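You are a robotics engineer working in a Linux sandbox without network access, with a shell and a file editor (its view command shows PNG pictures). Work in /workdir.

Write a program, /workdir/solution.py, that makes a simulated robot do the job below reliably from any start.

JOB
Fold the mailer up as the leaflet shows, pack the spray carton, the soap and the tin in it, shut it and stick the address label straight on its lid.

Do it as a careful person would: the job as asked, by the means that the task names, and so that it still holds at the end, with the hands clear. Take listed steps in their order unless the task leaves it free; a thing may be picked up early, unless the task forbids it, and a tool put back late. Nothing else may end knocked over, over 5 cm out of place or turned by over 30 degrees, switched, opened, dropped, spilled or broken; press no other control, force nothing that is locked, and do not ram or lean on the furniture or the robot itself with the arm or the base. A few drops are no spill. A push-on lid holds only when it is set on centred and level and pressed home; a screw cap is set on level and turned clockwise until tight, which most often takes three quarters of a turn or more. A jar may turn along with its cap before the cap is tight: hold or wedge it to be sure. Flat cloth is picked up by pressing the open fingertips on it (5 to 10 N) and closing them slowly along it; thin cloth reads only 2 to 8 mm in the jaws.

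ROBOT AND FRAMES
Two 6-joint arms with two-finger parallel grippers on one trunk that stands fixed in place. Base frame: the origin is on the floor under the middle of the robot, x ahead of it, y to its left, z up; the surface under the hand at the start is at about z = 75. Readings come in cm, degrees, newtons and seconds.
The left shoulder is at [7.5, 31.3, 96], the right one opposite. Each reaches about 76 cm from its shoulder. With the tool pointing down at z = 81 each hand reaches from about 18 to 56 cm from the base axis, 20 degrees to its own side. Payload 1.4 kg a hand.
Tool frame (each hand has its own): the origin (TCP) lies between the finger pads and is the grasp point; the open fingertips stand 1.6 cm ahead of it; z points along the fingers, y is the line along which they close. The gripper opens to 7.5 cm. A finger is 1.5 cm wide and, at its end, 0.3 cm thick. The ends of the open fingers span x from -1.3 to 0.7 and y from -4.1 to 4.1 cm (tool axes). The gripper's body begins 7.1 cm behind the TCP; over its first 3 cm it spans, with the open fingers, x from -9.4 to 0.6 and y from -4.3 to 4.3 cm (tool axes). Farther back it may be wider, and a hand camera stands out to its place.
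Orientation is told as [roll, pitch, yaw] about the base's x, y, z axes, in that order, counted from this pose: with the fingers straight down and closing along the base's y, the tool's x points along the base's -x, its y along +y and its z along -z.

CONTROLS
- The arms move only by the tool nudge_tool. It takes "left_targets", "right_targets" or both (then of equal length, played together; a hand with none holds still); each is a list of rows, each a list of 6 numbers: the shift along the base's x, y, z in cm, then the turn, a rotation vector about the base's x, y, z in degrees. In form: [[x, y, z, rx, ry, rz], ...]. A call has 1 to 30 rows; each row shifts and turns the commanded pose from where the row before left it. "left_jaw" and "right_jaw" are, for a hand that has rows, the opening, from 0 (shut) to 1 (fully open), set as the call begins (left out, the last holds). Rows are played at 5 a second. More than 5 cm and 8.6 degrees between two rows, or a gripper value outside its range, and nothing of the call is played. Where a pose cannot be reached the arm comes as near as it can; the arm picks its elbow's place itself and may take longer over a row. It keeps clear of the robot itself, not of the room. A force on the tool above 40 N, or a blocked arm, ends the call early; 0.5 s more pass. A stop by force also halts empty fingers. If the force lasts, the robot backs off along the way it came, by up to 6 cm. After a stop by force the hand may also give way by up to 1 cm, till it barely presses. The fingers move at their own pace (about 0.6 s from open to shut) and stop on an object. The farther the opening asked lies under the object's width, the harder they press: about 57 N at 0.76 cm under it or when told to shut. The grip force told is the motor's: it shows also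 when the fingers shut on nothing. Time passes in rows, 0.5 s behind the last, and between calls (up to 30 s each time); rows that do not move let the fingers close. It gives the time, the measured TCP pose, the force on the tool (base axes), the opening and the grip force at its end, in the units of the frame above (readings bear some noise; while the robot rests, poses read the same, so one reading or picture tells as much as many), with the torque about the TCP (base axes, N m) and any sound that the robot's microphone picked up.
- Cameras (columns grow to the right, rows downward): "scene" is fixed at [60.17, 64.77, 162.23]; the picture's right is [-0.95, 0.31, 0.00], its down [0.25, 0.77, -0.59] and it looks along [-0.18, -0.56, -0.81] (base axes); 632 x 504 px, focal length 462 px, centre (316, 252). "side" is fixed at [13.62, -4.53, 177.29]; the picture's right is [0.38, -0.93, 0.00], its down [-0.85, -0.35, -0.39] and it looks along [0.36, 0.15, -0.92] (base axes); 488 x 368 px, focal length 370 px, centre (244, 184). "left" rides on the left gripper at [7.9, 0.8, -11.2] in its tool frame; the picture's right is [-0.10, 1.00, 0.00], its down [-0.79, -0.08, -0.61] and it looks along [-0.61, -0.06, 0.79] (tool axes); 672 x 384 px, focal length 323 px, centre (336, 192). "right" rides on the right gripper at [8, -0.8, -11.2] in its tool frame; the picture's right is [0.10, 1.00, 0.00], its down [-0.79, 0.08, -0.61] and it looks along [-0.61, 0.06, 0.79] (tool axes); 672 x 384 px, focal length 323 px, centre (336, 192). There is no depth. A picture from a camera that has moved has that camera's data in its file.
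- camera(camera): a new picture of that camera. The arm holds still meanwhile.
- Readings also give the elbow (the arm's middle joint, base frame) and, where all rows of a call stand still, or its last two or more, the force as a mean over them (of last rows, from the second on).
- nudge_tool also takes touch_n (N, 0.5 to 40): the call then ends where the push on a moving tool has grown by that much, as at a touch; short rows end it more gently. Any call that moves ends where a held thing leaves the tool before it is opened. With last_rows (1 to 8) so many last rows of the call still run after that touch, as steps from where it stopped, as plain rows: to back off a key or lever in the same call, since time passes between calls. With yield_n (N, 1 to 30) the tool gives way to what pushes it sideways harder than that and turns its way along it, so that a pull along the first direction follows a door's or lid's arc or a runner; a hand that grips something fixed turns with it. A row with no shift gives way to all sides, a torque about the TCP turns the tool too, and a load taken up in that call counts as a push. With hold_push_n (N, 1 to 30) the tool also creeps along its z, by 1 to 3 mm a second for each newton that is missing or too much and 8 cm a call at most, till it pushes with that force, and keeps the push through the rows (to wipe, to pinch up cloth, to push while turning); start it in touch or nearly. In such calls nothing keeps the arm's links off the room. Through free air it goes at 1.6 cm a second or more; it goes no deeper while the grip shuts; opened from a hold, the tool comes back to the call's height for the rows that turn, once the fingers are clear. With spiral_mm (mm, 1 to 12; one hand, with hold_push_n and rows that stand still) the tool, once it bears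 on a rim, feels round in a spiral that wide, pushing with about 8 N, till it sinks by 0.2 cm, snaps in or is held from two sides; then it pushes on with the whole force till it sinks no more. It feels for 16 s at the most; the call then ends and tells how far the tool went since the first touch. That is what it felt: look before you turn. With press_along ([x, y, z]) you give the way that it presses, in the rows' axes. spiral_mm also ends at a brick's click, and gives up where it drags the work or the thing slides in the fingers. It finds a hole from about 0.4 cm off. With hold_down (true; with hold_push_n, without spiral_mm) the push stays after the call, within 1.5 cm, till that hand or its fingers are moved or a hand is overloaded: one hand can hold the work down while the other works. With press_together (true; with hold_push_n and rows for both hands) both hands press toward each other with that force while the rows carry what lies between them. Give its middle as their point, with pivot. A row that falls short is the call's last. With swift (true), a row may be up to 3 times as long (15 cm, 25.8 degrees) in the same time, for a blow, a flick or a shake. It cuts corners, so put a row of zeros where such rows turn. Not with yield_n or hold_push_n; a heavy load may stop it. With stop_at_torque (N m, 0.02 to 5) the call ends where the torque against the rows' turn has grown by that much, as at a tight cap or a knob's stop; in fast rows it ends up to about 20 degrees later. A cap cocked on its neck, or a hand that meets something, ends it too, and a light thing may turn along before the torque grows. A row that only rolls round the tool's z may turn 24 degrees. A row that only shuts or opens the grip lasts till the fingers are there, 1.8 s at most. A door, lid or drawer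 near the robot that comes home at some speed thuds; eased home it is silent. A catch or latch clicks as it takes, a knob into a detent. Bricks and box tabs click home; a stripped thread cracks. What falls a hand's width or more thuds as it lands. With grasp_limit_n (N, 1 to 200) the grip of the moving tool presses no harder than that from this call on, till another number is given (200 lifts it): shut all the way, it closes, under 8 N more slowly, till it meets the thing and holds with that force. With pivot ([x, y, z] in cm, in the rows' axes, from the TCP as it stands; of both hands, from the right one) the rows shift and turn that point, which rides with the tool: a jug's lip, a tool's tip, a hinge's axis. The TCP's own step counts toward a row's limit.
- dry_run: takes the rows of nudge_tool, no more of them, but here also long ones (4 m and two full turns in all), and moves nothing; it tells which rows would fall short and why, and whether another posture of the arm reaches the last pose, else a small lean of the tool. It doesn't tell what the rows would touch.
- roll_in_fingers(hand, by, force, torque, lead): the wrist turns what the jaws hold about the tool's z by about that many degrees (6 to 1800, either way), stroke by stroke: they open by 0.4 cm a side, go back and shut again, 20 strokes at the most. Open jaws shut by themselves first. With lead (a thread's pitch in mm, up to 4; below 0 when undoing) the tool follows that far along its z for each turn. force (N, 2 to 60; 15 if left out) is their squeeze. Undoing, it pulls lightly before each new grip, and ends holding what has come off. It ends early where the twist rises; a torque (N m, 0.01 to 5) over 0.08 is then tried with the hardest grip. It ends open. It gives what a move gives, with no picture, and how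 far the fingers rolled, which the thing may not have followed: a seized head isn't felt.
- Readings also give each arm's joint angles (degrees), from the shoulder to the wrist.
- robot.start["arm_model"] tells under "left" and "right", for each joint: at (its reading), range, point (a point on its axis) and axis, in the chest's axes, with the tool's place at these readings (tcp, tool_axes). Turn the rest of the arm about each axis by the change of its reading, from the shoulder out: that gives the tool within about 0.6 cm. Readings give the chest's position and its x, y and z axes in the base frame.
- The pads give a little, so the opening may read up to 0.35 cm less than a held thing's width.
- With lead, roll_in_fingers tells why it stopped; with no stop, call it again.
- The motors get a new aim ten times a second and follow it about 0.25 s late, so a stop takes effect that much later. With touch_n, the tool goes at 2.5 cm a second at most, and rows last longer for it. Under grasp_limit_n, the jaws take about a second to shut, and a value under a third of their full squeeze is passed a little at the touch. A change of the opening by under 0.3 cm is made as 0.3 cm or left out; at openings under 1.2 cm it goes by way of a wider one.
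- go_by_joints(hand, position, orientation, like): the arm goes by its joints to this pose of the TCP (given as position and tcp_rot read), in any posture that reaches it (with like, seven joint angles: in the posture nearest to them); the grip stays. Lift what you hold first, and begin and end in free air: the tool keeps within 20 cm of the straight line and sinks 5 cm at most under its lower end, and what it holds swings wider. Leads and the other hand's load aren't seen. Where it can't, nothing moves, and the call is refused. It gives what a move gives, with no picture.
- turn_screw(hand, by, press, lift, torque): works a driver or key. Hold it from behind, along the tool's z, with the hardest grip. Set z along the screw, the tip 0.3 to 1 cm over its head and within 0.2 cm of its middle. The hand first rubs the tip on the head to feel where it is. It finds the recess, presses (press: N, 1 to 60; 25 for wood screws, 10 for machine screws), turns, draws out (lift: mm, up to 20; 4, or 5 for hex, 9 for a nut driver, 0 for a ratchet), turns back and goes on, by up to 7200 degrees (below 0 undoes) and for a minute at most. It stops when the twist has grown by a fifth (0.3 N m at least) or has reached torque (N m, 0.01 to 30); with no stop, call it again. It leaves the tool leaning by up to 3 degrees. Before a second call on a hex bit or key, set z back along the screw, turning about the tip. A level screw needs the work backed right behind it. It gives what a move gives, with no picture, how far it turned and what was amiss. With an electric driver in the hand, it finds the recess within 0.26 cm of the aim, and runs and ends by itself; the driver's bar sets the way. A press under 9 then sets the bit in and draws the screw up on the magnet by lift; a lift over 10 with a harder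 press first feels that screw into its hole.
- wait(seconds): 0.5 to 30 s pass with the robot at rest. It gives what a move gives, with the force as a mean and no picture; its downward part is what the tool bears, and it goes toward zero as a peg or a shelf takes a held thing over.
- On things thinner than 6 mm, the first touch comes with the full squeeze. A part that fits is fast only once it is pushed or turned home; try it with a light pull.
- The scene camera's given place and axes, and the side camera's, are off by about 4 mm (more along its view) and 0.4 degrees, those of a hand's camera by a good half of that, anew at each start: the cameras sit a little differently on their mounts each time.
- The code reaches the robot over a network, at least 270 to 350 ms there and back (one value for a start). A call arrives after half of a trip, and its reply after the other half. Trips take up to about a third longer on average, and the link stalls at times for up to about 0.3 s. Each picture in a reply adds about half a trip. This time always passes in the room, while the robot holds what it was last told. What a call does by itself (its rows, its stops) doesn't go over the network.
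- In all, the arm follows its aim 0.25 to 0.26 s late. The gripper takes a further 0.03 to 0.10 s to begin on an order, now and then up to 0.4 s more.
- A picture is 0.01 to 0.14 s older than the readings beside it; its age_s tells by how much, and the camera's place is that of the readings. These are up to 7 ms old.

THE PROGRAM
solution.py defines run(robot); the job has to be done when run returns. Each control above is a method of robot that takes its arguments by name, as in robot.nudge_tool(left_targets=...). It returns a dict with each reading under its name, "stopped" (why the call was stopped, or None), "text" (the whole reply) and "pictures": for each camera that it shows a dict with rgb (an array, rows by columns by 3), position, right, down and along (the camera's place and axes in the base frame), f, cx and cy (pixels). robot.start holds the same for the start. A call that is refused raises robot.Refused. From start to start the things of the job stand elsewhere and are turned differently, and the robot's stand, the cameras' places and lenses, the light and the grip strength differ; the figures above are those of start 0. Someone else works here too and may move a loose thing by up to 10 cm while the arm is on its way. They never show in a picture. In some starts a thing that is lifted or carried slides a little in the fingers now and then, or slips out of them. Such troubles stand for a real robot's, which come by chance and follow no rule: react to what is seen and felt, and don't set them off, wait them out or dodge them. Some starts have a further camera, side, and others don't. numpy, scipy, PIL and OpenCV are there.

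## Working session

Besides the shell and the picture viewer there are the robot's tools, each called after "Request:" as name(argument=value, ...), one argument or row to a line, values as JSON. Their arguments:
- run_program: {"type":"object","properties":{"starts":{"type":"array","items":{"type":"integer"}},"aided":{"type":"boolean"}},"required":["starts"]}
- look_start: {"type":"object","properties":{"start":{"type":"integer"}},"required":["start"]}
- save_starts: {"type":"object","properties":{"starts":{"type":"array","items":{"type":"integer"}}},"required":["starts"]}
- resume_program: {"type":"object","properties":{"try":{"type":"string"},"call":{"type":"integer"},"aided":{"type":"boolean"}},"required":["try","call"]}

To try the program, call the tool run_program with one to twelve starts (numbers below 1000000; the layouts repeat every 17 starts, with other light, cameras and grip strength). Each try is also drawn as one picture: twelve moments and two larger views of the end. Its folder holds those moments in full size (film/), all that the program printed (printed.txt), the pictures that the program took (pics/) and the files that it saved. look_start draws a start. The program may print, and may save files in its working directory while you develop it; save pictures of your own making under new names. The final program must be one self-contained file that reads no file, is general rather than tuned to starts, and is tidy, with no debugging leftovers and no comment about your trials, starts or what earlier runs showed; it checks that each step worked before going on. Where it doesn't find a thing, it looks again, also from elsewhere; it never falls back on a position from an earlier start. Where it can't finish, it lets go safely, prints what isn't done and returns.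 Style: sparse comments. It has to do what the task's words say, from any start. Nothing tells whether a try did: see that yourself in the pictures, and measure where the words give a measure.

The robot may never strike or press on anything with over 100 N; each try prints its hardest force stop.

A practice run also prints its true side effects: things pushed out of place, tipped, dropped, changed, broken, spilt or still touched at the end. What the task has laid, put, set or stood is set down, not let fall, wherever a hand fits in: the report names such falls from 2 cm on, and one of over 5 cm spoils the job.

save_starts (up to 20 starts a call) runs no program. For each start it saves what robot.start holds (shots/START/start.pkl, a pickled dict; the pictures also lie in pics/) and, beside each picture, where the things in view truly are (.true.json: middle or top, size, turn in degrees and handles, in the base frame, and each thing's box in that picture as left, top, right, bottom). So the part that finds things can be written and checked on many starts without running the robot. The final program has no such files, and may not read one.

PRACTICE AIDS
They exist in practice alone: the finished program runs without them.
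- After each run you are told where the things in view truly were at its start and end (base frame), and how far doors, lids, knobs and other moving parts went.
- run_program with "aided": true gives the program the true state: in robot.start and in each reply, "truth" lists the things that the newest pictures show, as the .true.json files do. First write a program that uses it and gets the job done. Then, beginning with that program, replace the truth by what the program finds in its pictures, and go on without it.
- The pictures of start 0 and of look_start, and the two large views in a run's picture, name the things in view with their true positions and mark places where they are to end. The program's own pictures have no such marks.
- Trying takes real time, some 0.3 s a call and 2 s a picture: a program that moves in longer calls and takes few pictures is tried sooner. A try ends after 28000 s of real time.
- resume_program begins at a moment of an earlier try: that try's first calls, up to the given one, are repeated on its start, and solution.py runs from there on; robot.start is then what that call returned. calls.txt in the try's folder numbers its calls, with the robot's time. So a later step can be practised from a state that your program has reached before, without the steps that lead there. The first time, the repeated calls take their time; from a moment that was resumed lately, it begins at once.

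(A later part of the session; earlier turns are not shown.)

```bash
cd /workdir; cat dev/job.py
```

```text
import sys; sys.path.insert(0,'/workdir/dev')
from lib2 import *
H={1:'left',-1:'right'}; S={1:'l',-1:'r'}
def now(g,k,d=0): return g.T[k]['now'] if k in g.T else d
def torque(a,length,rest=None):
    return .03*length*(min(a,13+.43*(a-13)) if rest is None else a-rest)
def park(g,*sides,z=18):
    g.play({H[sg]:[(A(*g.aim(H[sg])[0][:2],max(g.aim(H[sg])[0][2],z-6)),None),(g.B.T@(A(27,sg*28+g.c[1]/2,75+z)-g.c),g.B.T@tool(0))] for sg in sides},step=4,turn=8,say=False)
def press(g,h,p,R,F=18,jaw=0,z=10):
    p=A(*p); g.go(h,(p+z*Z,R),p+1.3*Z,jaw=jaw,step=3,turn=8,say=False,free=True); g.go(h,p,(p,None,-F*Z),step=.7)
def leave(g,h,d=7):
    p,R=g.aim(h); g.go(h,p,p-R[:,2]*d,say=False)
def place(g,target,V=14):
    g.reframe(); c0=g.c.copy(); a0=np.degrees(np.arctan2(g.B[1,0],g.B[0,0])); P={sg:A(0,V*sg,.3) for sg in H}
    R={s:g.B.T@tool(0,15,-s*(14-V)*2) for s in H}
    g.play({H[s]:[(P[s]+10*Z,R[s]),P[s]+1.3*Z] for s in H},jaw=0,step=3,say=False,free=True)
    g.play({H[s]:[P[s],(P[s],None,-8*Z)] for s in H},step=.7,say=False)
    d=g.B.T@(A(*target,75)-c0); n=6
    def at(s,t):
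        Q=rz(-a0*t); way=Q@P[s]+d*t; v=rz(-a0*(t+.01))@P[s]+d*(t+.01)-way
        return way,R[s],-8*Z+3*v/(np.linalg.norm(v)+1e-3)
    g.play({H[s]:[at(s,k/n) for k in range(1,n+1)] for s in H},step=1,turn=3,still=1)
    g.play({H[s]:[at(s,1)[0],at(s,1)[0]+10*Z] for s in H}); g.reframe()
class Flap:
    GAP=5
    def __init__(s,u,v,L,length):
        s.sg=np.sign(v); s.hinge=A(u,v,.15); s.d=Y*s.sg; s.L=L; s.length=length; s.h=H[s.sg]
    def at(s,a,r,tilt,along=0,across=0,off=0,down=0):
        Q=spin(X*s.sg,a); T=spin(X*s.sg,-tilt)
        return s.hinge+Q@(s.d*r-Z*(.15+off))-T@s.d*s.GAP/2,T@tool(0,6),Q@(Z*across-s.d*along)-down*Z
    def lift(s,g,P=8.5):
        h,L=s.h,s.L
        for i in range(4):
            g.reframe()
            g.go(h,*[s.at(0,L+1.1,8,off=-z) for z in ((9,1.2) if i==0 else (2.5,1.2))],jaw=s.GAP,step=3,turn=8,free=True,say=False)
            g.go(h,s.at(0,L+1.1,8,down=4),s.at(0,L-.2,8,3.5,down=4),s.at(0,L,8,P,down=4),step=.5,still=1,say=False)
            d0=(g.tip(h)-g.aim(h)[0])@s.d
            g.go(h,s.at(0,L,8,P,down=2),s.at(0,L,8,P),s.at(8,L,8,P,1),step=.2)
            d1=(g.tip(h)-g.aim(h)[0])@s.d; g.say('pick',round(d0,1),round(d1,1))
            if d1>-2.2: return True
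            g.go(h,s.at(0,L,8,off=-2.5),say=False)
    def push(s,a,r): return torque(a,s.length)/r
def flaps(g,sg):
    h,o=H[sg],H[-sg]; g.reframe()
    press(g,o,(7,-sg*3.5,.3),tool(0,20,sg*30),20)
    f=Flap(1,17.1*sg,6.9,11); L=f.L; g.look(h)
    f.lift(g)
    g.go(h,*[f.at(a,L,8,9,1.5) for a in(20,30,40,50,60)],step=.8)
    g.go(h,f.at(45,L,8,2),f.at(30,L+1,8),f.at(35,L+3,8),step=1.5)
    f=Flap(8.5,9.48*sg,5.12,6.3); L=f.L
    f.lift(g)
    g.go(h,*[f.at(a,L,8,9,1.5) for a in(18,28,38)],step=.6)
    g.go(h,f.at(25,L,8,3),f.at(15,L+1,8),f.at(3,L+1.3,28),f.at(0,L+.8,30,down=1),step=1)
    g.go(h,f.at(0,L-.6,30,2,down=1),f.at(15,L-1,30,2,1),*[f.at(a,3.8,30,1,f.push(a,3.8)) for a in(30,45,65)],step=.7)
    g.go(h,*[f.at(a,3.8,np.interp(a,[90,150],[28,18]),0,f.push(a,3.8),.15) for a in np.linspace(80,172,8)],f.at(176,3.8,18,0,12,.15),step=1.2,still=3)
    g.go(h,*[f.at(a,r,20) for a,r in((172,3.8),(150,3.8),(120,4),(90,4.5),(80,8))],step=1.5)
    leave(g,o,9); g.look(h); park(g,1,-1)
def ear_pose(sg,a,F=O,back=0,e=97,du=None):
    R=tool(0,du or np.interp(a,[0,40,90],[5,42,48])); Q=spin(Y,-a); arm=Q@A(4.6,0,3.6)
    return (A(5.64,sg*(9.48+3.6*cd(e)),.15)+arm+R[:,2]*(1-back),R,F)
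def grip_ear(g,sg,a,force,du=None):
    h=H[sg]
    g.go(h,ear_pose(sg,a,back=9,du=du),ear_pose(sg,a,back=4,du=du),jaw=4,step=4,turn=8,free=True,say=False); g.go(h,ear_pose(sg,a,du=du),free=True,say=False,step=1.5); g.look(h)
    g.grip(h,0,force)
def ear_force(a,T,down):
    arm=spin(Y,-a)@A(4.6,0,3.6); n=unit(A(-arm[2],0,arm[0]))
    return n*(T+down*arm[0])/np.linalg.norm(arm)-down*Z
def back_wall(g,sg):
    h,o=H[sg],H[-sg]
    g.reframe(); press(g,o,(2,-1*sg,.3),tool(0,30,28*sg),20); grip_ear(g,sg,0,10)
    F=lambda a,k=1:ear_force(a,(torque(a,19)+np.interp(a,[35,50],[0,14]))*k,0)
    for b in (33,66,99): g.go(h,*[ear_pose(sg,a,F(a)) for a in np.linspace(b-33,b,5)[1:]],step=1,brace=o)
    g.go(h,*[ear_pose(sg,a,F(a,(a-45)/45)) for a in(75,60,45)],step=1.5,brace=o)
    g.grip(h,4); leave(g,h); leave(g,o); park(g,1,-1)
def front_wall(g,sg):
    o,h=H[sg],H[-sg]; V=-sg*5.5; G=5; g.reframe()
    def pad(p,du,out,F=O,G=G): R=tool(90*sg,du,sg*out); return A(*p)+R[:,1]*G/2*-sg,R,F
    grip_ear(g,sg,0,30,24); p,R,_=ear_pose(sg,0,du=24); hinge=A(12.53,0,.15)
    pitch=lambda t:(hinge+spin(Y,t)@(p-hinge),spin(Y,t)@R)
    g.go(o,pitch(7),pitch(15),step=1,turn=3,still=1)
    g.go(h,pad((-12.9,V,13),5,15,G=7.5),pad((-12.9,V,8),15,15,G=7.5),jaw=7.5,step=3,turn=8,free=True,say=False); g.look(h)
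    g.go(h,pad((-12.8,V,4.7),20,15,G=7.5),pad((-10.9,V,3.8),20,15,G=7.5),step=1)
    g.play({h:[g.aim(h)],o:[pitch(15),pitch(8)]},jaw={h:0},step=.5,turn=2,grasp_limit_n=30)
    g.grip(h,0,30); g.grip(o,3); leave(g,o,6)
    g.go(h,pad((-5.64,V,5.6),0,25,G=0),step=1,turn=4)
    g.go(h,pad((-5.64,V,3.2),0,25,G=0),step=1)
    hold_base(g,sg)
    def P(a,r,out,du,f=1,along=0):
        Q=spin(Y,a); return pad(A(-5.64,V,.15)+Q@A(-r,0,-.2),du,out,Q@A(along*f,0,f*torque(a,19)/r))
    g.reframe()
    g.go(h,P(85,3.6,28,3,.3),P(80,5.9,30,12,.6,-3),jaw=G,brace=o,step=1)
    g.go(h,*[P(a,5.7,30,10,1.1) for a in(90,105,118,127)],brace=o,step=1)
    g.wait(20)
    g.go(h,*[P(a,r,30,10,f) for a,r,f in((115,5.7,.7),(100,5.7,.3),(80,5.7,0))],on_wall(-sg,0,4.5),brace=o,step=1.5)
    g.grip(h,0,40); leave(g,o,10); g.by(h,O); g.go(h,(g.aim(h)[0],None,-10*Z))
def on_wall(sg,n,v,r=4.3,F=O,out=30):
    return A(-5.64,sg*v,.15)+spin(Y,-11)@A(n,0,r),tool(-sg*90,11,-sg*out),A(F[0],F[1]*sg,0)
def hold_base(g,sg,u=1.5,v=5):
    o=H[sg]; spot=A(u,v*sg,.3); R=tool(-90*sg,0,-30*sg)
    g.go(o,(spot-10*R[:,2],R),spot+1.5*Z,jaw=0,step=3,turn=8,free=True,say=False)
    g.go(o,spot,(spot,None,-18*Z),step=.7)
def front_ear(g,sg):
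    h,o=H[sg],H[-sg]; g.reframe()
    def P(n,v,G=5.4,r=4.3,F=O): return on_wall(sg,n-G/2,v,r,F,34)
    g.go(h,P(-2.2,16,r=11),P(-2.2,13.5),jaw=5.4,step=3,turn=8,free=True,say=False); g.look(h)
    g.go(h,P(0,13.5,F=(.5,0)),P(2,13.1,F=(1.5,-.5)),P(3.3,11.9,F=(1.5,-1)),P(3.4,10.2,F=(.5,-2)),step=1,brace=o)
    g.go(h,P(3.3,9.8,4.2,F=(0,-2)),P(3.3,7.8,4.2,F=(0,-3)),jaw=4.2,step=.7,brace=o,grasp_limit_n=200)
    g.go(h,P(.1,7,0),jaw=0,step=.3,brace=o,grasp_limit_n=30); g.grip(h,0,30)
def let_go(g,sg,ear=True):
    h=H[sg]; p=g.aim(h)[0]; v=abs(p[1])
    g.go(h,on_wall(sg,0,v),on_wall(sg,1,v),jaw=4.2,step=.4,grasp_limit_n=200); g.go(h,on_wall(sg,1,v+1,8.5),on_wall(sg,1,v+3,12))
def panel(a1,a2,a3,s):
    d=lambda a:A(cd(a),sd(a)); t=a1+a2+a3
    return A(9.83,.15)+6.9*d(a1)+.68*d(a1+a2)+s*d(t)+.2*d(t-90)
def roll(g,sg):
    h,o=H[sg],H[-sg]
    def P(vz,out,G=0,F=(0,0),U=-.5,du=25):
        R=tool(0,du,-sg*out); return A(U,sg*vz[0],vz[1])+R[:,1]*sg*G/2,R,A(0,sg*F[0],F[1])
    def E(a,out,deep=2): return P(panel(*a,6.6)+A(.6,0)-deep*A(sd(out-14),cd(out-14)),out)
    def top(z,F=0,G=0): return P((9.5 if not G else 10.1-G,z),0,G,(0,-F),3,45)
    g.go(h,P((26,9),30),P((26,1.2),38),jaw=0,step=3,turn=8,free=True,say=False)
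    g.go(h,P((23.2,.7),38),E((13,6,22),38),E((30,12,26),32),P(panel(45,16,30,4.7),25),P(panel(60,25,32,4.7),20),step=1.2)
    g.go(h,P(panel(68,14,52,4.9),20,7.5),jaw=7.5,step=.6,grasp_limit_n=200)
    g.go(h,P((6,9.6),17,7.5,(-1,-1)),P((4.7,7.6),15,7.5,(0,-2)),step=1)
    g.go(h,P((4.9,5.6),8,5.8,(0,-2)),jaw=5.8,step=.5)
    g.go(h,P((5.6,4.4),3,4.6,(0,-2)),jaw=4.6,step=.5)
    g.go(h,top(3.6,1,3.8),jaw=3.8,step=.8,turn=5)
    g.go(h,top(3.2),jaw=0,step=.3,grasp_limit_n=7,still=3); g.grip(h,0,7); g.heard=''
    seat(g,sg)
def seat(g,sg):
    h=H[sg]; g.arm[h].touch=A(.5,0,-8.7); g.heard=''
    def top(z,down=0,out=0): return A(3,sg*9.5,z),tool(0,45),A(0,sg*out,-down)
    def show():
        a=[now(g,S[sg]+k) for k in('owa','wto','iwa')]; g.say('    ',a,panel(*a,7)-.2*A(cd(sum(a)-90),sd(sum(a)-90)),now(g,'fwa'),now(g,'bwa'),g.last[h+'_grip_force'])
    g.go(h,top(1.8,3),step=.5,still=1); z=g.tip(h)[2]
    for i in range(4):
        g.go(h,top(z,2),still=1); g.grip(h,0); show()
        g.go(h,top(z,20,4),still=1); F=np.clip(20+27-g.last[h+'_wrist_force'][2],15,32); g.go(h,top(z,F,4),still=1)
        for j in range(3):
            home='click' in g.heard; g.grip(h,1.3); show(); g.grip(h,0); show()
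            if home: break
        if 'click' in g.heard: break
    g.grip(h,1.3); g.go(h,top(z,8)); g.grip(h,0,30); g.arm[h].touch=O
def unbar(g,sg):
    o=H[-sg]; p,R=g.aim(o); g.go(o,p,p+A(-.3,0,1.5),p+A(-4,0,4),(A(-6,-sg*10,14),tool(-sg*70,10,sg*35)),(A(-7,-sg*15,15),tool(0,20,sg*30)),step=3,turn=8,say=False); g.reframe()
def settle(g,target):
    g.reframe(); a0=np.degrees(np.arctan2(g.B[1,0],g.B[0,0])); d=g.B.T@(A(*target,75)-g.c); P={s:g.tip(H[s]) for s in H}
    g.play({H[s]:[(rz(-a0*t)@P[s]+d*t,rz(-a0*t)@tool(0,45),-2*Z) for t in(0,.25,.5,.75,1)] for s in H},step=1,turn=3,still=1)
    c,B=g.c+g.B@d,np.eye(3); g.c,g.B=c,B
    g.play({H[s]:[g.aim(H[s])[0]] for s in H},jaw=2.6,still=2,grasp_limit_n=200)
    g.play({H[s]:[g.aim(H[s])[0]+A(-2,0,3),(g.aim(H[s])[0]+A(-4,0,8),tool(0,35)),(A(-5,s*14,13),tool(0,20))] for s in H}); g.reframe()
def off_wall(g,sg):
    h=H[sg]; p,R=g.aim(h); g.go(h,p+.5*Z,say=False); g.grip(h,3.5); g.go(h,(p+A(-2.5,0,7),tool(0,35)),(p+A(-7,sg*3,11),tool(0,20)))
def test_roll(g,sg):
    g.reframe(); hold_base(g,-sg,0,7); roll(g,sg); leave(g,H[-sg],10); park(g,1,-1)
def front(g,sg):
    front_wall(g,sg); front_ear(g,sg); g.go(H[sg],(g.aim(H[sg])[0],None,-10*Z)); let_go(g,-sg)
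    front_ear(g,-sg); g.go(H[-sg],(g.aim(H[-sg])[0],None,-10*Z)); let_go(g,sg); g.reframe(); hold_base(g,sg,1,5); let_go(g,-sg); leave(g,H[sg],10); g.look(H[sg]); park(g,1,-1)
def on_ear(sg,a,du,down=0,back=0):
    R=tool(0,du); return A(5.64,sg*9.4,.15)+spin(Y,-a)@A(4.4,0,3.2)-R[:,2]*back,R,-down*Z
def take_ear(g,sg,a,du,force=40):
    h=H[sg]; g.go(h,on_ear(sg,a,du+3,back=8),on_ear(sg,a,du+1,back=3),jaw=4,step=4,turn=8,free=True,say=False)
    g.go(h,on_ear(sg,a,du),free=True,step=1.5); return g.grip(h,0,force)
def back_up(g,sg):
    h,o=H[sg],H[-sg]; g.reframe()
    take_ear(g,-sg,0,2); g.go(o,*[on_ear(-sg,a,a+2,4) for a in(10,20,30,40,50)],turn=5,still=1)
    g.reframe(); g.state.update(bwa=48); take_ear(g,sg,48,6)
    g.grip(o,4); g.go(o,on_ear(-sg,50,50,back=4),(A(-3,-sg*14,14),tool(0,30,sg*10)),say=False)
    g.go(h,*[on_ear(sg,a,a-42,F) for a,F in((58,4),(70,5),(82,7),(90,10),(96,12))],turn=5,still=1); g.reframe()
def shove(g,sg,x):
    h=H[sg]; p,R=g.aim(h); d=g.B.T@A(x-g.c[0],0,0)
    g.go(h,(p,R,-5*Z),(p+d,R,-5*Z+2*unit(d)),(p+d,R,-12*Z),step=.7,still=1); g.reframe()
def bars(g,sg):
    h,o=H[sg],H[-sg]; g.state.update(bwa=90)
    R=tool(-sg*90,0,sg*45)
    def P(u,z,F=O): return A(u,-sg*4,z-.45),R,F
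    g.go(o,(A(-7,-sg*15,15),tool(0,20,sg*30)),(A(-5,-sg*10,14),tool(-sg*70,10,sg*35)),jaw=5.6,step=3,turn=8,say=False)
    a=now(g,'fwa'); g.reframe(); c=-5.64+2.6*sd(a)-6.56*cd(a); z=.15+6.56*sd(a)+2.6*cd(a); u=c+2.9
    g.go(o,P(u,11),P(u,z+1.2),step=3,turn=8,free=True)
    g.go(o,P(u,z+.1),P(u,z,A(1,0,-4)),P(u+.8,z-.1,A(3,0,-6)),P(-.3,6.7,A(2,0,-10)),P(-.4,6.7,-22*Z),step=.4,still=1); g.state.update(fwa=90)
    p=g.aim(h)[0]; g.go(h,p,step=.7); g.grip(h,3); g.go(h,p+A(-2,0,5),(p+A(-2,sg*7,9),tool(0,20,-sg*20))); g.look(o)
    g.go(o,P(-.5,6.7,A(-2.5,0,-20)),jaw=6.8,still=2); g.reframe(); g.state.update(fwa=86,bwa=86)
ITEMS={'spray carton':(1,3.4,(3,3),10,17),'tin':(1,4.6,(-1.7,2.6),20,0),'soap':(-1,4.6,(-.3,-5.5),26,13)}
def pack(g,name):
    sg,w,(u,v),L,tilt=ITEMS[name]; h=H[sg]; t=g.T[name]; g.reframe(); g.state.update(BOX)
    c=A(*t['centre'][:2],75.45); head=np.degrees(np.arctan2(c[1]-30*sg,c[0]-6))
    yaw=head+(0 if name=='tin' else (t['yaw']-head+90)%180-90); R=g.B.T@rz(yaw)@tool(0,L); p=g.B.T@(c-g.c)
    g.go(h,(p+13*Z,R),p+4*Z,jaw=7.5,step=4,turn=8,free=True,say=False); g.look(h)
    g.go(h,p,step=1.2); g.grip(h,0,20)
    R=tool(-90,tilt,-L) if name=='spray carton' else tool(0,L,-tilt); q=A(u,v,.75+w/2*sd(tilt))
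    g.go(h,p+3*Z,(A(-2,sg*21,5),R),A(-2,sg*20,11.5),A(u-1,v,11.5),step=4,turn=8,free=True); g.look(h); g.reframe()
    g.go(h,q+A(-.3,0,7),q+2*Z,step=2,free=True); g.go(h,q-.2*Z,step=.5,still=1); g.grip(h,w+.7)
    g.go(h,q+3*Z,q+A(-.5,0,9),A(-3,v+sg*3,13),step=2); g.look(h); g.say(name,g.B.T@(A(*g.T[name]['centre'])-g.c),g.T[name]['yaw'],g.T[name]['tilt'])
    g.go(h,A(-4,sg*20,14),step=4,say=False)
BOX=dict(fwa=90,bwa=90,**{c+k:90 for c in 'lr' for k in('fea','bea','owa','wto','iwa')})
def hold_lid(g,sg):
    h=H[sg]; R=tool(-sg*90,0,-sg*52); p=A(5.64,sg*3.4,16.8); g.reframe()
    g.go(h,(A(3,sg*20,19),R),A(5.64,sg*11,19.5),jaw=5,step=4,turn=8,free=True,say=False); g.go(h,A(5.64,sg*6,18.7),p,step=1.5,free=True); g.grip(h,0); g.go(h,(p,R,-6*Z),say=False)
def drop_lid(g,sg):
    h=H[sg]; p,R=g.aim(h); g.go(h,p,say=False); g.grip(h,4.7); g.go(h,A(5.64,sg*6,18.7),A(5.64,sg*11,19.5),A(7,sg*19,19),say=False)
def wing(g,sg,r=4.2):
    h,o=H[sg],H[-sg]; g.reframe(); g.state.update(BOX); R=tool(-sg*90,0,-sg*55)
    def P(a,G=4.7,k=1,r=r):
        Q=rz(sg*a); return A(5.64,sg*8.7,13.6)+Q@A(.2,sg*r,0)+X*G/2,R,Q@X*-k*torque(max(a,0),10)/r*A(a<90,1,0)
    g.go(h,P(-12,r=10),P(-20),jaw=4.7,step=3,turn=8,free=True)
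    g.go(h,*[P(a) for a in(0,20,40,60,80,100,115)],step=.8,still=1,brace=o)
    for a in(138,163):
        G=r*sd(a)-.2*cd(a)+.15; g.go(h,P(a,G),jaw=G,step=.6,still=1,brace=o)
    g.go(h,P(163,7.5,0)[0]-X*(7.5-G),jaw=7.5,step=1,brace=o,still=1); g.state[S[sg]+'lwi']=90
    g.go(h,g.aim(h)[0]+sg*9*Y,A(3,sg*18,18))
def on_lid(lid,tuck,s,v,off=.2):
    corner=A(5.64,v,7.04)+spin(Y,-lid)@Z*10.97
    return corner+spin(Y,-lid-(tuck if s>0 else 0))@A(off,0,s)
def hold_front(g,sg):
    h=H[sg]; R=tool(-sg*90,0,-sg*45); p=A(-5.64,sg*5.5,5.6); g.reframe()
    g.go(h,(A(-5,sg*17,15),R),p+A(0,sg*2,5),jaw=4,step=4,turn=8,free=True); g.go(h,p,step=1.5,free=True); g.grip(h,0); g.go(h,(p,R,-8*Z))
def drop_front(g,sg):
    h=H[sg]; p,R=g.aim(h); g.go(h,p); g.grip(h,3.5); g.go(h,p+A(0,sg,4),A(-5,sg*17,13))
def crease_tuck(g,sg,back=45):
    h,o=H[sg],H[-sg]; g.reframe()
    def P(lid,tuck,k=1,off=0):
        R=tool(-sg*90,lid+tuck,-sg*40); F=(torque(tuck,16.6)+torque(-lid,17.4))/11*k
        return on_lid(lid,tuck,4.5,sg*2,0)-R[:,2]*off,R,spin(Y,-lid)@X*F
    g.go(h,(A(3,sg*17,22),P(0,15)[1]),P(0,4,0,6),jaw=4.5,step=4,turn=8,free=True); g.go(h,P(0,0),step=1.5); g.grip(h,0)
    g.go(h,*[P(0,t) for t in range(10,71,10)],turn=5,still=1,brace=o)
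    for b in(15,30,back): g.go(h,P(-b+7,78+b-7),P(-b,78+b),step=.7,still=1,brace=o)
    g.wait(15)
    g.go(h,*[P(l,t,k) for l,t,k in((-32,108,.6),(-18,92,.3),(-5,76,0),(5,71,-.2))],step=.8,turn=5,still=1,brace=o)
    g.grip(h,3); g.go(h,P(3,71,0,4),(A(-3,sg*6,24),tool(-sg*90,35,-sg*25))); g.state.update(tuck=71)
def shut(g,sg,r=4.2,T=120):
    h,o=H[sg],H[-sg]; g.reframe(); v=4*sg; G=4.4; l0,t0=now(g,'li'),now(g,'tfl')
    def P(lid,t,G,du=0,F=0):
        R=tool(-sg*90,du,-sg*35); return on_lid(lid,t,r,v)+R[:,1]*sg*G/2,R,spin(Y,-lid)@X*-torque(lid+12,17.4)/7*(G<5)-F*Z
    def pressing(lid,F=0,off=.2): return on_lid(lid,0,-3,-6*sg,off),tool(sg*90,0,sg*35),spin(Y,-lid)@X*-F
    p,R,_=P(l0,t0,5.6,5)
    g.go(h,(p+2.5*Z,R),p+Z,jaw=5.6,step=3,turn=8,free=True)
    for l,t,F in((-5,82,1),(3,92,2),(12,103,3)): g.go(h,P(l,t,5.6,0,F),step=.7,still=1)
    g.go(h,P(22,T,G,0,1),jaw=G,step=.6,still=1)
    for L in((30,40),(50,57),(66,)): g.go(h,*[P(l,T,G,l-25,1) for l in L],step=.7,turn=4,still=1)
    g.look(o)
    g.go(o,pressing(66,0,5),pressing(66,0,1.5),jaw=0,step=3,turn=8,free=True); g.go(o,pressing(68,3),step=.5,still=1)
    def top(du,G,off): R=tool(-sg*90,du,-sg*35); return on_lid(66,0,-3.5,v,off)-R[:,1]*sg*G/2,R
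    g.go(h,top(5,5,.7),jaw=5,turn=4,still=1); g.go(h,top(0,6,5),(A(-3,sg*20,15),tool(-sg*70,0,-sg*35)),jaw=6)
    for l,F in((77,4),(86,5),(90,10),(90,18)): g.go(o,pressing(l,F),step=.5,still=1)
    g.wait(15); g.go(o,pressing(90),pressing(90,0,6)); g.look(h)
def eye(g,h,target,direction,dist,yaw=0):
    look=unit(direction); hd=np.degrees(np.arctan2(look[1],look[0])); dip=np.degrees(np.arcsin(-look[2]))
    R=rz(hd)@tool(0,90-dip-38); cam=A(*target)-look*dist
    g.go(h,(cam-R@A(7.9,0,-12.8),R),step=4,turn=8,say=False); return g.look(h)
def take_label(g,rel=0,du=62,side=1):
    h='right'; g.reframe(); t=g.T['address label']; c=g.B.T@(A(*t['centre'])-g.c); d=t['yaw']+90-np.degrees(np.arctan2(g.B[1,0],g.B[0,0])); ax=rz(d)@X
    R=rz(d+rel)@tool(side*90,du); p=c-ax*2.7
    g.go(h,(c-ax*7+10*Z,rz(d)@tool(0,20)),jaw=3,step=4,turn=8); g.look(h)
    g.go(h,(p-ax*5+5*Z,R),p-ax*3,step=3,turn=8,free=True); g.look(h)
    g.go(h,p,step=1,free=True); g.look(h); g.grip(h,0,20); g.look(h)
    g.go(h,p+ax*.4+2*Z,step=.5); g.look(h); g.go(h,p+ax*1.3+4.5*Z,p+ax*1.3+8*Z,step=.7); g.look(h); g.look('scene')
def stick(g,rel=0,du=68,side=1):
    h,o='right','left'; g.reframe(); R=rz(rel)@tool(side*90,du); top=7.2; V=-1.9
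    def show(): t=g.T['address label']; g.say('   label',g.B.T@(A(*t['centre'])-g.c),t['yaw']-g.T['mailer']['yaw'],t['tilt'],t['size'])
    g.go(h,(A(-2.7,-14,15),R),A(-2.7,V,top+5),step=3,turn=6,free=True)
    g.go(o,(A(1,12,17),tool(-90,0,-25)),jaw=7.5,step=4,turn=8); g.look(o); show()
    for z,u in((3,-2.5),(2,-2.5),(1,-2.65),(.4,-2.7)): g.go(h,A(u,V,top+z),step=.4); g.look(o); show()
    g.go(o,(A(2.3,V+3,top+5),tool(-90,0,-35)),A(2.3,V,top+1.5),jaw=0,free=True); g.go(o,A(2.3,V,top),(A(2.3,V,top),None,-8*Z),step=.5,still=2); show()
    g.go(h,A(-2.7,V,top+.9),jaw=1,still=2,grasp_limit_n=200); g.look(h); g.go(h,A(-4,V,top+.9),step=.3); g.look(h); g.go(h,A(-8,V,top+1.5),step=.6); g.look(h); show()
    g.go(h,(A(-6,-14,16),tool(70,10,30)),step=3,turn=8); g.look(h); show()
    g.go(o,A(2.3,V,top),A(2.3,V,top+2),(A(1,12,17),tool(-90,0,-25))); g.look(o); show()
def stages(g,L):
    try:
        for f,*a in L:
            g.say('==',f.__name__,a,'after call',g.n)
            f(g,*a)
    finally: g.mark(); g.save()
    g.look('scene')
```

```bash
cd /workdir; cat dev/calib.py dev/errmodel.py dev/rect.py dev/model.py dev/dry.py dev/o.sh dev/mont.py dev/lay.py; cat solution.py; ls shots/3 shots/3/pics
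```

```text
import sys; sys.path.insert(0,'/workdir/dev')
from rect import *; from kin import *
from scipy.optimize import least_squares
from scipy import ndimage as ndi
HALF=[(-11.45,0),(-11.7,.7),(-12.5,1.1),(-12.5,9.48),(-12.35,9.48),(-12.2,12.1),(-10.8,14.55),(-6.3,14.55),(-5.9,14.3),None,(-5.7,14.8),(-5.7,16.73),(-5.4,16.73),(-5.1,24.),(5.1,24.),(5.4,16.73),(5.7,16.73),(5.7,14.8),None,
(5.9,14.3),(6.3,14.55),(10.8,14.55),(12.2,12.1),(12.3,10.2),None,(13.,10.2),(14.,11.9),(15.5,13.4),(17.3,14.6),(20.6,14.6),(22.7,8.75),(23.5,8.7),(23.5,8.3),(28,8.2),(29.2,7.6),(29.65,6.4),(29.65,0)]
def samples(H=HALF,ds=.4):
    P=[];N=[];I=[]
    for i,(a,b) in enumerate(zip(H[:-1],H[1:])):
        if a is None or b is None: continue
        a=np.array(a);b=np.array(b);L=np.linalg.norm(b-a)
        if L<1: continue
        n=int(L/ds); t=(b-a)/L
        for k in range(n):
            p=a+(b-a)*(k+.5)/n
            for sg in(1,-1): P.append([p[0],sg*p[1]]);N.append([-t[1],sg*t[0]]);I.append((i,(k+.5)/n))
    return np.array(P),np.array(N),np.array(I)
def tealness(rgb):
    f=rgb.astype(np.float32); return ((f[...,1]+f[...,2])/2-f[...,0])
def moved(pic,x):
    Q=Rot.from_rotvec(x[3:]).as_matrix(); p=dict(pic)
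    p['position']=np.array(pic['position'])+x[:3]
    for k in('right','down','along'): p[k]=Q@np.array(pic[k])
    return p
def world(P,c,ang,z):
    a=np.radians(ang); return np.c_[c[0]+P[:,0]*np.cos(a)-P[:,1]*np.sin(a),c[1]+P[:,0]*np.sin(a)+P[:,1]*np.cos(a),np.full(len(P),z)]
def fitcam(pic,c,ang,H=HALF,x=None):
    P,N,I=samples(H); X=world(P,c,ang,75.3); Xn=world(P+.05*N,c,ang,75.3)
    T=cv2.GaussianBlur(tealness(pic['rgb']),(0,0),.8); h,w=T.shape
    lev=np.median(T[T>35]) if (T>35).any() else 60
    ranges=(35,25,15,8,4,3,3) if x is None else (4,3,3)
    x=np.zeros(6) if x is None else x
    for rng in ranges:
        cam=moved(pic,x); a=proj(cam,X); b=proj(cam,Xn)
        t=proj(cam,world(P+.05*N[:,::-1]*[1,-1],c,ang,75.3))-a; n=t[:,::-1]*[1,-1]; n/=np.linalg.norm(n,axis=1)[:,None]; n*=np.sign(((b-a)*n).sum(1))[:,None]
        ok=(a[:,0]>3)&(a[:,0]<w-3)&(a[:,1]>3)&(a[:,1]<h-3)&((X-cam['position'])@cam['along']>2)
        s=np.arange(-rng-2,rng+2.01,.5)
        q=a[:,None]+s[None,:,None]*n[:,None]-.5
        v=ndi.map_coordinates(T,[q[...,1],q[...,0]],order=1,mode='nearest')
        gr=v[:,:-4]-v[:,4:]; k=(gr*(1-.4*np.abs(s[2:-2])/rng)).argmax(1); ii=np.arange(len(k))
        ok&=gr[ii,k]>.35*lev
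        kk=np.clip(k,1,gr.shape[1]-2); y0,y1,y2=gr[ii,kk-1],gr[ii,kk],gr[ii,kk+1]
        off=s[2:-2][kk]+.25*np.clip((y0-y2)/np.minimum(y0-2*y1+y2,-1e-3),-2,2)
        tgt=a+off[:,None]*n
        f=lambda x:np.r_[((proj(moved(pic,x),X[ok])-tgt[ok])*n[ok]).sum(1),x[:3]*.3,x[3:]*5]
        x=least_squares(f,x,loss='cauchy',f_scale=max(.5,rng/5)).x
    r=f(x)[:-6]; scale=((b-a)*n).sum(1)/.05
    return x,np.median(np.abs(r)),(np.abs(r)<1.5).sum(),I[ok],-r/scale[ok]
if __name__=='__main__':
    out=[]
    for s in(8,16):
        L=pickle.load(open(f'/workdir/runs/004_start{s}/log.pkl','rb')); m=truth(s)['mailer']
        c=m['centre'];ang=m['yaw']+90
        S=np.zeros((49*25,54*25,3));W=np.zeros((49*25,54*25,1))
        for e in L:
            if 'cam' not in e: continue
            x,med,n,I,r=fitcam(e['pic'],c,ang)
            print(e['cam'],np.round(x[:3],2),np.round(np.degrees(x[3:]),1),round(med,2),n)
            out.append(dict(s=s,e={k:v for k,v in e.items() if k!='pic'},x=x,med=med,n=n,I=I,r=r))
        pickle.dump(out,open('/tmp/cal.pkl','wb'))
    I=np.vstack([o['I'] for o in out]); r=np.concatenate([o['r'] for o in out])
    for i in np.unique(I[:,0]):
        k=I[:,0]==i; print(HALF[int(i)],HALF[int(i)+1],[round(float(np.median(r[k&(I[:,1]>=a)&(I[:,1]<a+.34)])),2) for a in(0,.33,.66)])
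import sys; sys.path.insert(0,'/workdir/dev')
from calib import *
out=pickle.load(open('/tmp/cal.pkl','rb'))
np.set_printoptions(precision=2,suppress=True,linewidth=160)
for s in(8,16):
  st=pickle.load(open(f'/workdir/shots/{s}/start.pkl','rb'))
  L=[e for e in pickle.load(open(f'/workdir/runs/004_start{s}/log.pkl','rb')) if 'cam' in e]
  O=[o for o in out if o['s']==s]
  c=np.array(truth(s)['mailer']['centre'])
  D={'left':[],'right':[]}
  for e,o in zip(L,O):
    h=e['cam']
    if h not in D or o['n']<100: continue
    arm=Arm(st,h); q=np.array(e['r'][h+'_joint angles'])[IDX]
    p,R,P,A=arm.fk(q,True)
    qc,_=arm.ik(*e['cmd'][h],q)
    cp=np.array(e['pic']['position'])
    J=np.vstack([np.cross(A,cp-P).T,A.T])
    ms=[(P[1]+P[2])/2,(P[2]+P[3])/2,P[4],P[5]+R[:,2]*3]; m=[1.3,1.,.45,.8]; first=[1,2,4,5]
    tau=np.array([sum(np.cross(x-P[j],[0,0,-9.81*w])@A[j] for x,w,f in zip(ms,m,first) if f>=j)/100 for j in range(6)])
    D[h].append(dict(J=J,R=R,x=o['x'],tau=tau,dq=qc-q,cp=cp,tip=p+1.6*R[:,2],q=q))
  if s==8:
    for d in D['right'][:8]: print('cmd-read',d['dq'],'tau',d['tau'])
  for name in('off','off+sag','off+sag+lash','off+sag+lash+scale'):
    def pred(z,d,k):
      z0=z[3+30*k:3+30*(k+1)]
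      dq=z0[:6].copy()
      if 'sag' in name: dq+=z0[12:18]*d['tau']
      if 'lash' in name: dq+=z0[18:24]*np.tanh(d['dq']/.2)
      if 'scale' in name: dq+=z0[24:30]*(d['q']-[0,30,80,60,90,0])/100
      x=d['J']@np.radians(dq)
      x[:3]+=d['R']@z0[6:9]; x[3:]+=d['R']@np.radians(z0[9:12])
      w=np.radians([0,0,z[2]]); x[:3]+=np.r_[z[:2],0]+np.cross(w,d['cp']-c); x[3:]+=w
      return x
    def res(z,show=False):
      r=[]
      for k,h in enumerate(D):
        for d in D[h]:
          e=d['x']-pred(z,d,k); r.append(np.r_[e[:3]+np.cross(e[3:],d['tip']-d['cp']),np.degrees(e[3:])*.3])
      r=np.array(r)
      if show: return r
      return np.r_[r.ravel(),z[:3]*[2,2,.3],z[3:]*np.tile([.05]*6+[.5]*3+[.4]*3+[.05]*18,2)]
    z=least_squares(res,np.zeros(63),loss='soft_l1',f_scale=.1).x
    r=res(z,True); print(s,name,'tip rms',r[:,:3].std(0),'deg',r[:,3:].std(0)/.3,'mailer',z[:3])
    if name=='off+sag+lash':
      for k in range(2): print('   ',*z[3+30*k:3+30*(k+1)].reshape(5,6)[:4])
  for h in D: print(h,'raw tip err',np.mean([d['x'][:3]+np.cross(d['x'][3:],d['tip']-d['cp']) for d in D[h]],0),np.std([d['x'][:3]+np.cross(d['x'][3:],d['tip']-d['cp']) for d in D[h]],0))
import pickle,json,numpy as np,cv2,glob
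from PIL import Image
def truth(s):
    seen={}
    for f in sorted(glob.glob(f'/workdir/shots/{s}/pics/*.true.json')):
        for t in json.load(open(f))['things']: seen[t['name']]=t
    return seen
def proj(pic,P):
    d=P-np.array(pic['position']); z=d@np.array(pic['along'])
    return np.stack([pic['cx']+pic['f']*(d@np.array(pic['right']))/z,pic['cy']+pic['f']*(d@np.array(pic['down']))/z],-1)
def rect(pic,c,ang,z,ur,vr,ppc):
    us=np.arange(ur[1],ur[0],-1/ppc); vs=np.arange(vr[1],vr[0],-1/ppc)
    U,V=np.meshgrid(us,vs,indexing='ij')
    a=np.radians(ang)
    P=np.stack([c[0]+U*np.cos(a)-V*np.sin(a),c[1]+U*np.sin(a)+V*np.cos(a),0*U+z],-1)
    px=proj(pic,P).astype(np.float32)-0.5
    return cv2.remap(pic['rgb'],px[...,0],px[...,1],cv2.INTER_CUBIC)
def loadpic(path):
    p=json.load(open(path+'.json')); p['rgb']=np.array(Image.open(path+'.png').convert('RGB')); return p
def grid(im,ur,vr,ppc,step=2):
    im=im.copy()
    for u in range(int(np.ceil(ur[0]/step))*step,int(ur[1]),step):
        y=int((ur[1]-u)*ppc); cv2.putText(im,str(u),(0,y),0,.45,(255,0,0),1)
        for v in range(int(np.ceil(vr[0]/step))*step,int(vr[1]),step):
            x=int((vr[1]-v)*ppc); cv2.circle(im,(x,y),1,(255,0,0),-1); cv2.putText(im,str(v),(x,12),0,.45,(255,0,0),1)
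    return im
if __name__=='__main__':
    for s,cam in((16,'scene'),(7,'scene')):
        d=pickle.load(open(f'/workdir/shots/{s}/start.pkl','rb')); T=truth(s)
        m=T['mailer']
        im=rect(d['pictures'][cam],m['centre'],m['yaw']+90,75.25,(-16,33),(-27,27),25)
        Image.fromarray(grid(im,(-16,33),(-27,27),25)).save(f'/tmp/r{s}.png')
    import collections
    acc=collections.defaultdict(list)
    for s in range(17):
        T=truth(s); m=T['mailer']
        ax=[t['axis'] for n,t in T.items() if n in('mailer front wall',)]
        a=np.radians(m['yaw']+90); R=np.array([[np.cos(a),np.sin(a)],[-np.sin(a),np.cos(a)]])
        for n,t in T.items():
            if n.startswith('mailer ') and 'pivot' in t:
                f=lambda p:R@(np.array(p[:2])-m['centre'][:2])
                acc[n].append(np.r_[f(t['centre']),f(t['pivot']),f(t['handles'][0]) if 'handles' in t else [0,0],R@np.array(t['axis'][:2])])
    for n,v in sorted(acc.items()): print(n,len(v),np.round(np.mean(v,0),2))
import numpy as np, cv2
from lib2 import A,X,Y,Z,O,spin
def both(h): return h+[(u,-v) for u,v in h[::-1]]
def outline():
    P={'base':(None,None,None,both([(-5.64,9.83),(5.64,9.83)])),
       'fwa':('base',(-5.64,0),Y,both([(-11.45,0),(-11.7,.7),(-12.5,1.1),(-12.5,9.48),(-5.64,9.48)])),
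       'bwa':('base',(5.64,0),-Y,both([(5.64,9.48),(12.53,9.48)])),
       'li':('bwa',(12.53,0),-Y,both([(12.53,8.7),(23.5,8.7)])),
       'tuck':('li',(23.5,0),-Y,both([(23.5,8.3),(28,8.2),(29.2,7.6),(29.65,6.4)]))}
    ear=[(5.9,9.48),(5.9,14.3),(6.3,14.55),(10.8,14.55),(12.2,12.1),(12.3,9.48)]
    for c,s in(('l',1),('r',-1)):
        for name,parent,v,pts in(('fea','fwa',9.48,[(-u,w) for u,w in ear]),('bea','bwa',9.48,ear),
            ('lwi','li',8.7,[(12.8,8.7),(13,10.2),(14,11.9),(15.5,13.4),(17.3,14.6),(20.6,14.6),(22.7,8.7)]),
            ('owa','base',9.83,[(-5.75,9.83),(-5.75,16.73),(5.75,16.73),(5.75,9.83)]),
            ('wto',c+'owa',16.73,[(-5.4,16.73),(-5.4,17.41),(5.4,17.41),(5.4,16.73)]),
            ('iwa',c+'wto',17.41,[(-5.4,17.41),(-5.1,24),(5.1,24),(5.4,17.41)])):
            P[c+name]=(parent,(0,s*v),s*X,[(u,s*w) for u,w in pts])
    return P
CUT=outline()
def fold(ang):
    T={}
    for k,(parent,at,axis,_) in CUT.items():
        if parent is None: T[k]=(np.eye(3),.15*Z); continue
        R,t=T[parent]; Q=spin(axis,ang.get(k,0)); p=A(*at,0); T[k]=(R@Q,t+R@(p-Q@p))
    return T
def hand(gap):
    parts={}
    def block(x0,x1,y0,y1,d): return [(x,y,-d) for x in np.linspace(x0,x1,int(abs(x1-x0)/.5)+2) for y in np.linspace(y0,y1,int(abs(y1-y0)/.5)+2)]
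    for s in(1,-1):
        for name,ds in(('tip',(0,.5,1,1.5)),('finger',np.arange(2,8.8,.4))):
            parts[name+'+-'[s<0]]=[p for d in ds for p in block(-np.interp(d,[0,1,2,3,4,5,6,7,7.7],[.4,1.1,1.9,2.6,3.3,4.2,5.4,7.2,9.4]),.6,s*(gap/2+.05*d),s*(gap/2+.17+.32*min(d,7.7)),d)]
    parts['slide']=[p for d in np.arange(8.7,11.5,.5) for p in block(-9.4,.6,-4.3,4.3,d)]
    parts['motor']=[(-4.4+r*np.cos(a),r*np.sin(a),-d) for d in np.arange(11.5,24,.5) for r in[2.8 if d<17 else 3.6] for a in np.arange(0,6.28,.15)]
    parts['cam']=[(x,0,-13.9) for x in np.arange(-1.5,8,.4)]+[p for d in np.arange(12.3,15.6,.5) for p in block(7.1,10.3,-2.2,2.2,d)]
    return {k:np.array(v)-A(.1,0,0) for k,v in parts.items()}
def hits(ang,tip,R,gap,margin=.1):
    out=set(); T=fold(ang)
    for part,P in hand(gap).items():
        P=tip+P@R.T
        if part[:3]!='tip' and P[:,2].min()<margin: out.add(part+':table')
        for k,(Q,t) in T.items():
            L=(P-t)@Q; L=L[np.abs(L[:,2])<.15+margin]; poly=np.array(CUT[k][3],'f4')
            lo,hi=poly.min(0)-margin,poly.max(0)+margin; L=L[((L[:,:2]>lo)&(L[:,:2]<hi)).all(1)]
            if any(cv2.pointPolygonTest(poly,(float(x),float(y)),True)>-margin for x,y,_ in L): out.add(part+':'+k)
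    return out
import sys,os,importlib.util; sys.path.insert(0,'/workdir/dev')
from lib2 import *
os.makedirs('/tmp/dry',exist_ok=True); os.chdir('/tmp/dry')
sp=importlib.util.spec_from_file_location('sol','/workdir/solution.py'); m=importlib.util.module_from_spec(sp); sp.loader.exec_module(m)
for n in sys.argv[1:]:
    try: m.run(Fake(int(n))); print(n,'dry ok')
    except Unreachable as e:
        import traceback; print(n,'UNREACHABLE',e,[f.lineno for f in traceback.extract_tb(e.__traceback__) if 'lib' not in f.filename][1:])
cat $(ls -dt /workdir/runs/*|head -1)/o.txt | grep -v '\] e.*| $' | grep -v 'pic [a-z]* $' | sed 's/  */ /g; s/\[ /[/g' | head -c ${1:-6000}
import sys,glob,os,numpy as np,cv2
# usage: mont.py run cols scale [ids...] ; pictures of a run in one sheet
run=sorted(glob.glob(f'/workdir/runs/{sys.argv[1]}*'))[-1] if sys.argv[1]!='last' else sorted(glob.glob('/workdir/runs/*'),key=os.path.getmtime)[-1]
cols=int(sys.argv[2]); sc=float(sys.argv[3])
fs=sorted(f for f in glob.glob(run+'/pics/*.png') if not os.path.basename(f).startswith('000'))
sel=sys.argv[4:]
for a in list(sel):
    if a in('scene','side','left','right'): fs=[f for f in fs if a in os.path.basename(f)]; sel.remove(a)
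    elif ':' in a: i,j=a.split(':'); fs=fs[int(i or 0):int(j) if j else None]; sel.remove(a)
if sel: fs=[f for f in fs if str(int(os.path.basename(f).split('_')[0])) in sel]
W,H=int(672*sc),int((504 if any('scene' in f for f in fs) else 384)*sc)
ims=[]
for f in fs:
    im=cv2.imread(f); n=os.path.basename(f)[:-4]
    im=(255*(im/255.)**0.8).astype(np.uint8)
    im=cv2.resize(im,None,fx=sc,fy=sc,interpolation=cv2.INTER_AREA if sc<1 else cv2.INTER_CUBIC)
    c=np.zeros((H,W,3),np.uint8); im=im[:H,:W]; c[:im.shape[0],:im.shape[1]]=im
    cv2.putText(c,n,(4,16),0,.55,(0,0,255),2); ims.append(c)
while len(ims)%cols: ims.append(ims[0]*0)
cv2.imwrite('/tmp/m.png',np.vstack([np.hstack(ims[i:i+cols]) for i in range(0,len(ims),cols)]))
print(run,len(fs))
import json,glob,numpy as np,cv2,sys
sys.path.insert(0,'/workdir/dev')
from calib import HALF
def things(n):
    T={}
    for f in glob.glob(f'/workdir/shots/{n}/pics/*.true.json'):
        for t in json.load(open(f))['things']: T[t['name']]=t
    return T
if __name__=='__main__':
    ims=[]
    for n in range(17):
        T=things(n); im=np.full((300,420,3),255,np.uint8)
        P=lambda p:(int(230-p[1]*3.4),int(300-p[0]*3.4))
        def box(c,sz,yaw,col):
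            a=np.radians(yaw); R=np.array([[np.cos(a),-np.sin(a)],[np.sin(a),np.cos(a)]])
            cv2.polylines(im,[np.array([P(np.array(c[:2])+R@(np.array(s)*sz[:2]/2)) for s in((1,1),(1,-1),(-1,-1),(-1,1))])],True,col,2)
        for k in range(0,90,10): cv2.line(im,P((k,70)),P((k,-60)),(230,230,230))
        for k in range(-50,70,10): cv2.line(im,P((0,k)),P((90,k)),(230,230,230) if k else (150,150,150))
        m=T['mailer']; a=np.radians(m['yaw']+90); R=np.array([[np.cos(a),-np.sin(a)],[np.sin(a),np.cos(a)]])
        H=np.array([p for p in HALF if p]); O=np.vstack([H,H[::-1]*[1,-1]])
        cv2.polylines(im,[np.array([P(np.array(m['centre'][:2])+R@p) for p in O])],True,(120,120,0),1)
        for k,col in(('spray carton',(0,0,0)),('soap',(200,0,200)),('tin',(0,160,220)),('address label',(0,0,255)),('label feeder',(255,0,0))):
            if k in T: box(T[k]['centre'],np.array(T[k]['size']),T[k]['yaw'],col)
        for k in T:
            if 'leaf' in k: box(T[k]['centre'],np.array(T[k]['size']),T[k]['yaw'],(0,150,0))
        for s in(30,-30): cv2.circle(im,P((6,s)),4,(0,0,0),-1)
        cv2.putText(im,str(n),(5,20),0,.7,(0,0,0),2); ims.append(im)
        l=T.get('address label'); print(n,m['centre'][:2],m['yaw']+90,l and (l['centre'][:2],l['yaw']),T.get('label feeder',{}).get('size'))
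    ims+=[ims[0]*0]*3
    cv2.imwrite('/tmp/m.png',np.vstack([np.hstack(ims[i:i+4]) for i in range(0,20,4)]))
import sys; sys.path.insert(0,'/workdir/dev')
from job import *
def run(robot):
    g=Rig(robot,80,281)
    stages(g,[(stick,)])
shots/3:
pics
start.pkl

shots/3/pics:
000_left.json
000_left.png
000_left.true.json
000_right.json
000_right.png
000_right.true.json
000_scene.json
000_scene.png
000_scene.true.json
000_side.json
000_side.png
000_side.true.json
```

View /workdir/start0/pics/000_scene.png

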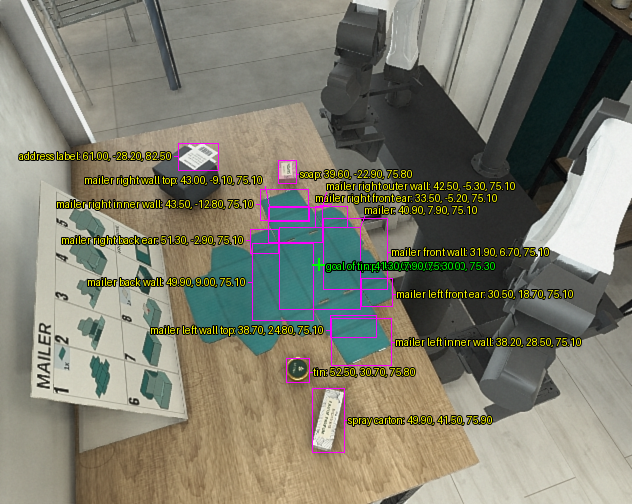

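```bash
cd /workdir; cat > /tmp/all.py <<'E'
import cv2,numpy as np,sys
cam=sys.argv[1]; ims=[]
for n in range(17):
    im=cv2.imread(f'/workdir/shots/{n}/pics/000_{cam}.png'); im=cv2.resize(im,(380,300),interpolation=cv2.INTER_AREA); cv2.putText(im,str(n),(5,20),0,.7,(0,0,255),2); ims.append(im)
ims+=[ims[0]*0]*3
cv2.imwrite(f'/tmp/all_{cam}.png',np.vstack([np.hstack(ims[i:i+5]) for i in range(0,20,5)]))
E
python3 /tmp/all.py scene; python3 /tmp/all.py side; ls runs | tail -30; cat shots/3/pics/000_scene.true.json | head -c 1500
```

```text
052_start3
053_start3
054_start3
055_start3
056_start3
057_start3
058_start3
059_start3
060_start3
061_start3
062_start3
063_start3
064_start3
065_start3
066_start3
067_start3
068_start3
069_start3
070_start3
071_start3
072_start3
073_start3
074_start3
075_start3
076_start3
077_start3
078_start3
079_start3
080_start3
081_start3
{"time_s": 0.0, "things": [{"name": "mailer", "centre": [40.2, 9.3, 75.1], "size": [19.6, 11.3, 0.3], "yaw": -89.0, "tilt": 0, "foot_top_z": [75.0, 75.3], "box": [280, 266, 373, 336]}, {"name": "spray carton", "centre": [42.0, 47.9, 75.9], "size": [10.5, 3.4, 1.8], "yaw": -149.0, "tilt": 0, "foot_top_z": [75.0, 76.8], "box": [178, 415, 248, 443]}, {"name": "mailer inside", "top": [40.6, 9.3, 75.3], "size": [15.2, 8.6], "yaw": -89.0}, {"name": "soap", "centre": [31.4, -19.2, 75.8], "size": [7.0, 4.6, 1.7], "yaw": 57.0, "tilt": 0, "foot_top_z": [75.0, 76.7], "box": [398, 225, 436, 249]}, {"name": "tin", "centre": [29.3, 31.5, 75.8], "size": [4.6, 4.6, 1.6], "yaw": 24.0, "tilt": 0, "foot_top_z": [75.0, 76.6], "box": [317, 374, 345, 399]}, {"name": "address label", "centre": [54.8, -23.6, 82.5], "size": [6.0, 8.0, 0.0], "yaw": -67.0, "tilt": 0, "foot_top_z": [82.5, 82.6], "box": [335, 174, 348, 183]}, {"name": "mailer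 left front ear", "centre": [30.9, 21.1, 75.1], "handles": [[31.3, 23.0, 75.1]], "moves": "turns", "axis": [1.0, 0.02, 0.0], "pivot": [30.8, 18.5, 75.1], "now": -0.0, "shut_open": [90.0, 0.0], "box": [327, 336, 369, 362]}, {"name": "mailer right front ear", "centre": [31.5, -2.9, 75.1], "handles": [[31.9, -4.9, 75.1]], "moves": "turns", "axis": [-1.0, -0.02, 0.0], "pivot": [31.2, -0.4, 75.1], "now": -0.0, "shut_open": [90.0, 0.0], "box": [374, 267, 406, 288]}, {"name": "mailer left outer wall", "centre": [39.9, 22.6, 75.1], "moves": "turns", "axis": [1.0, 0.02, 0.0],
```

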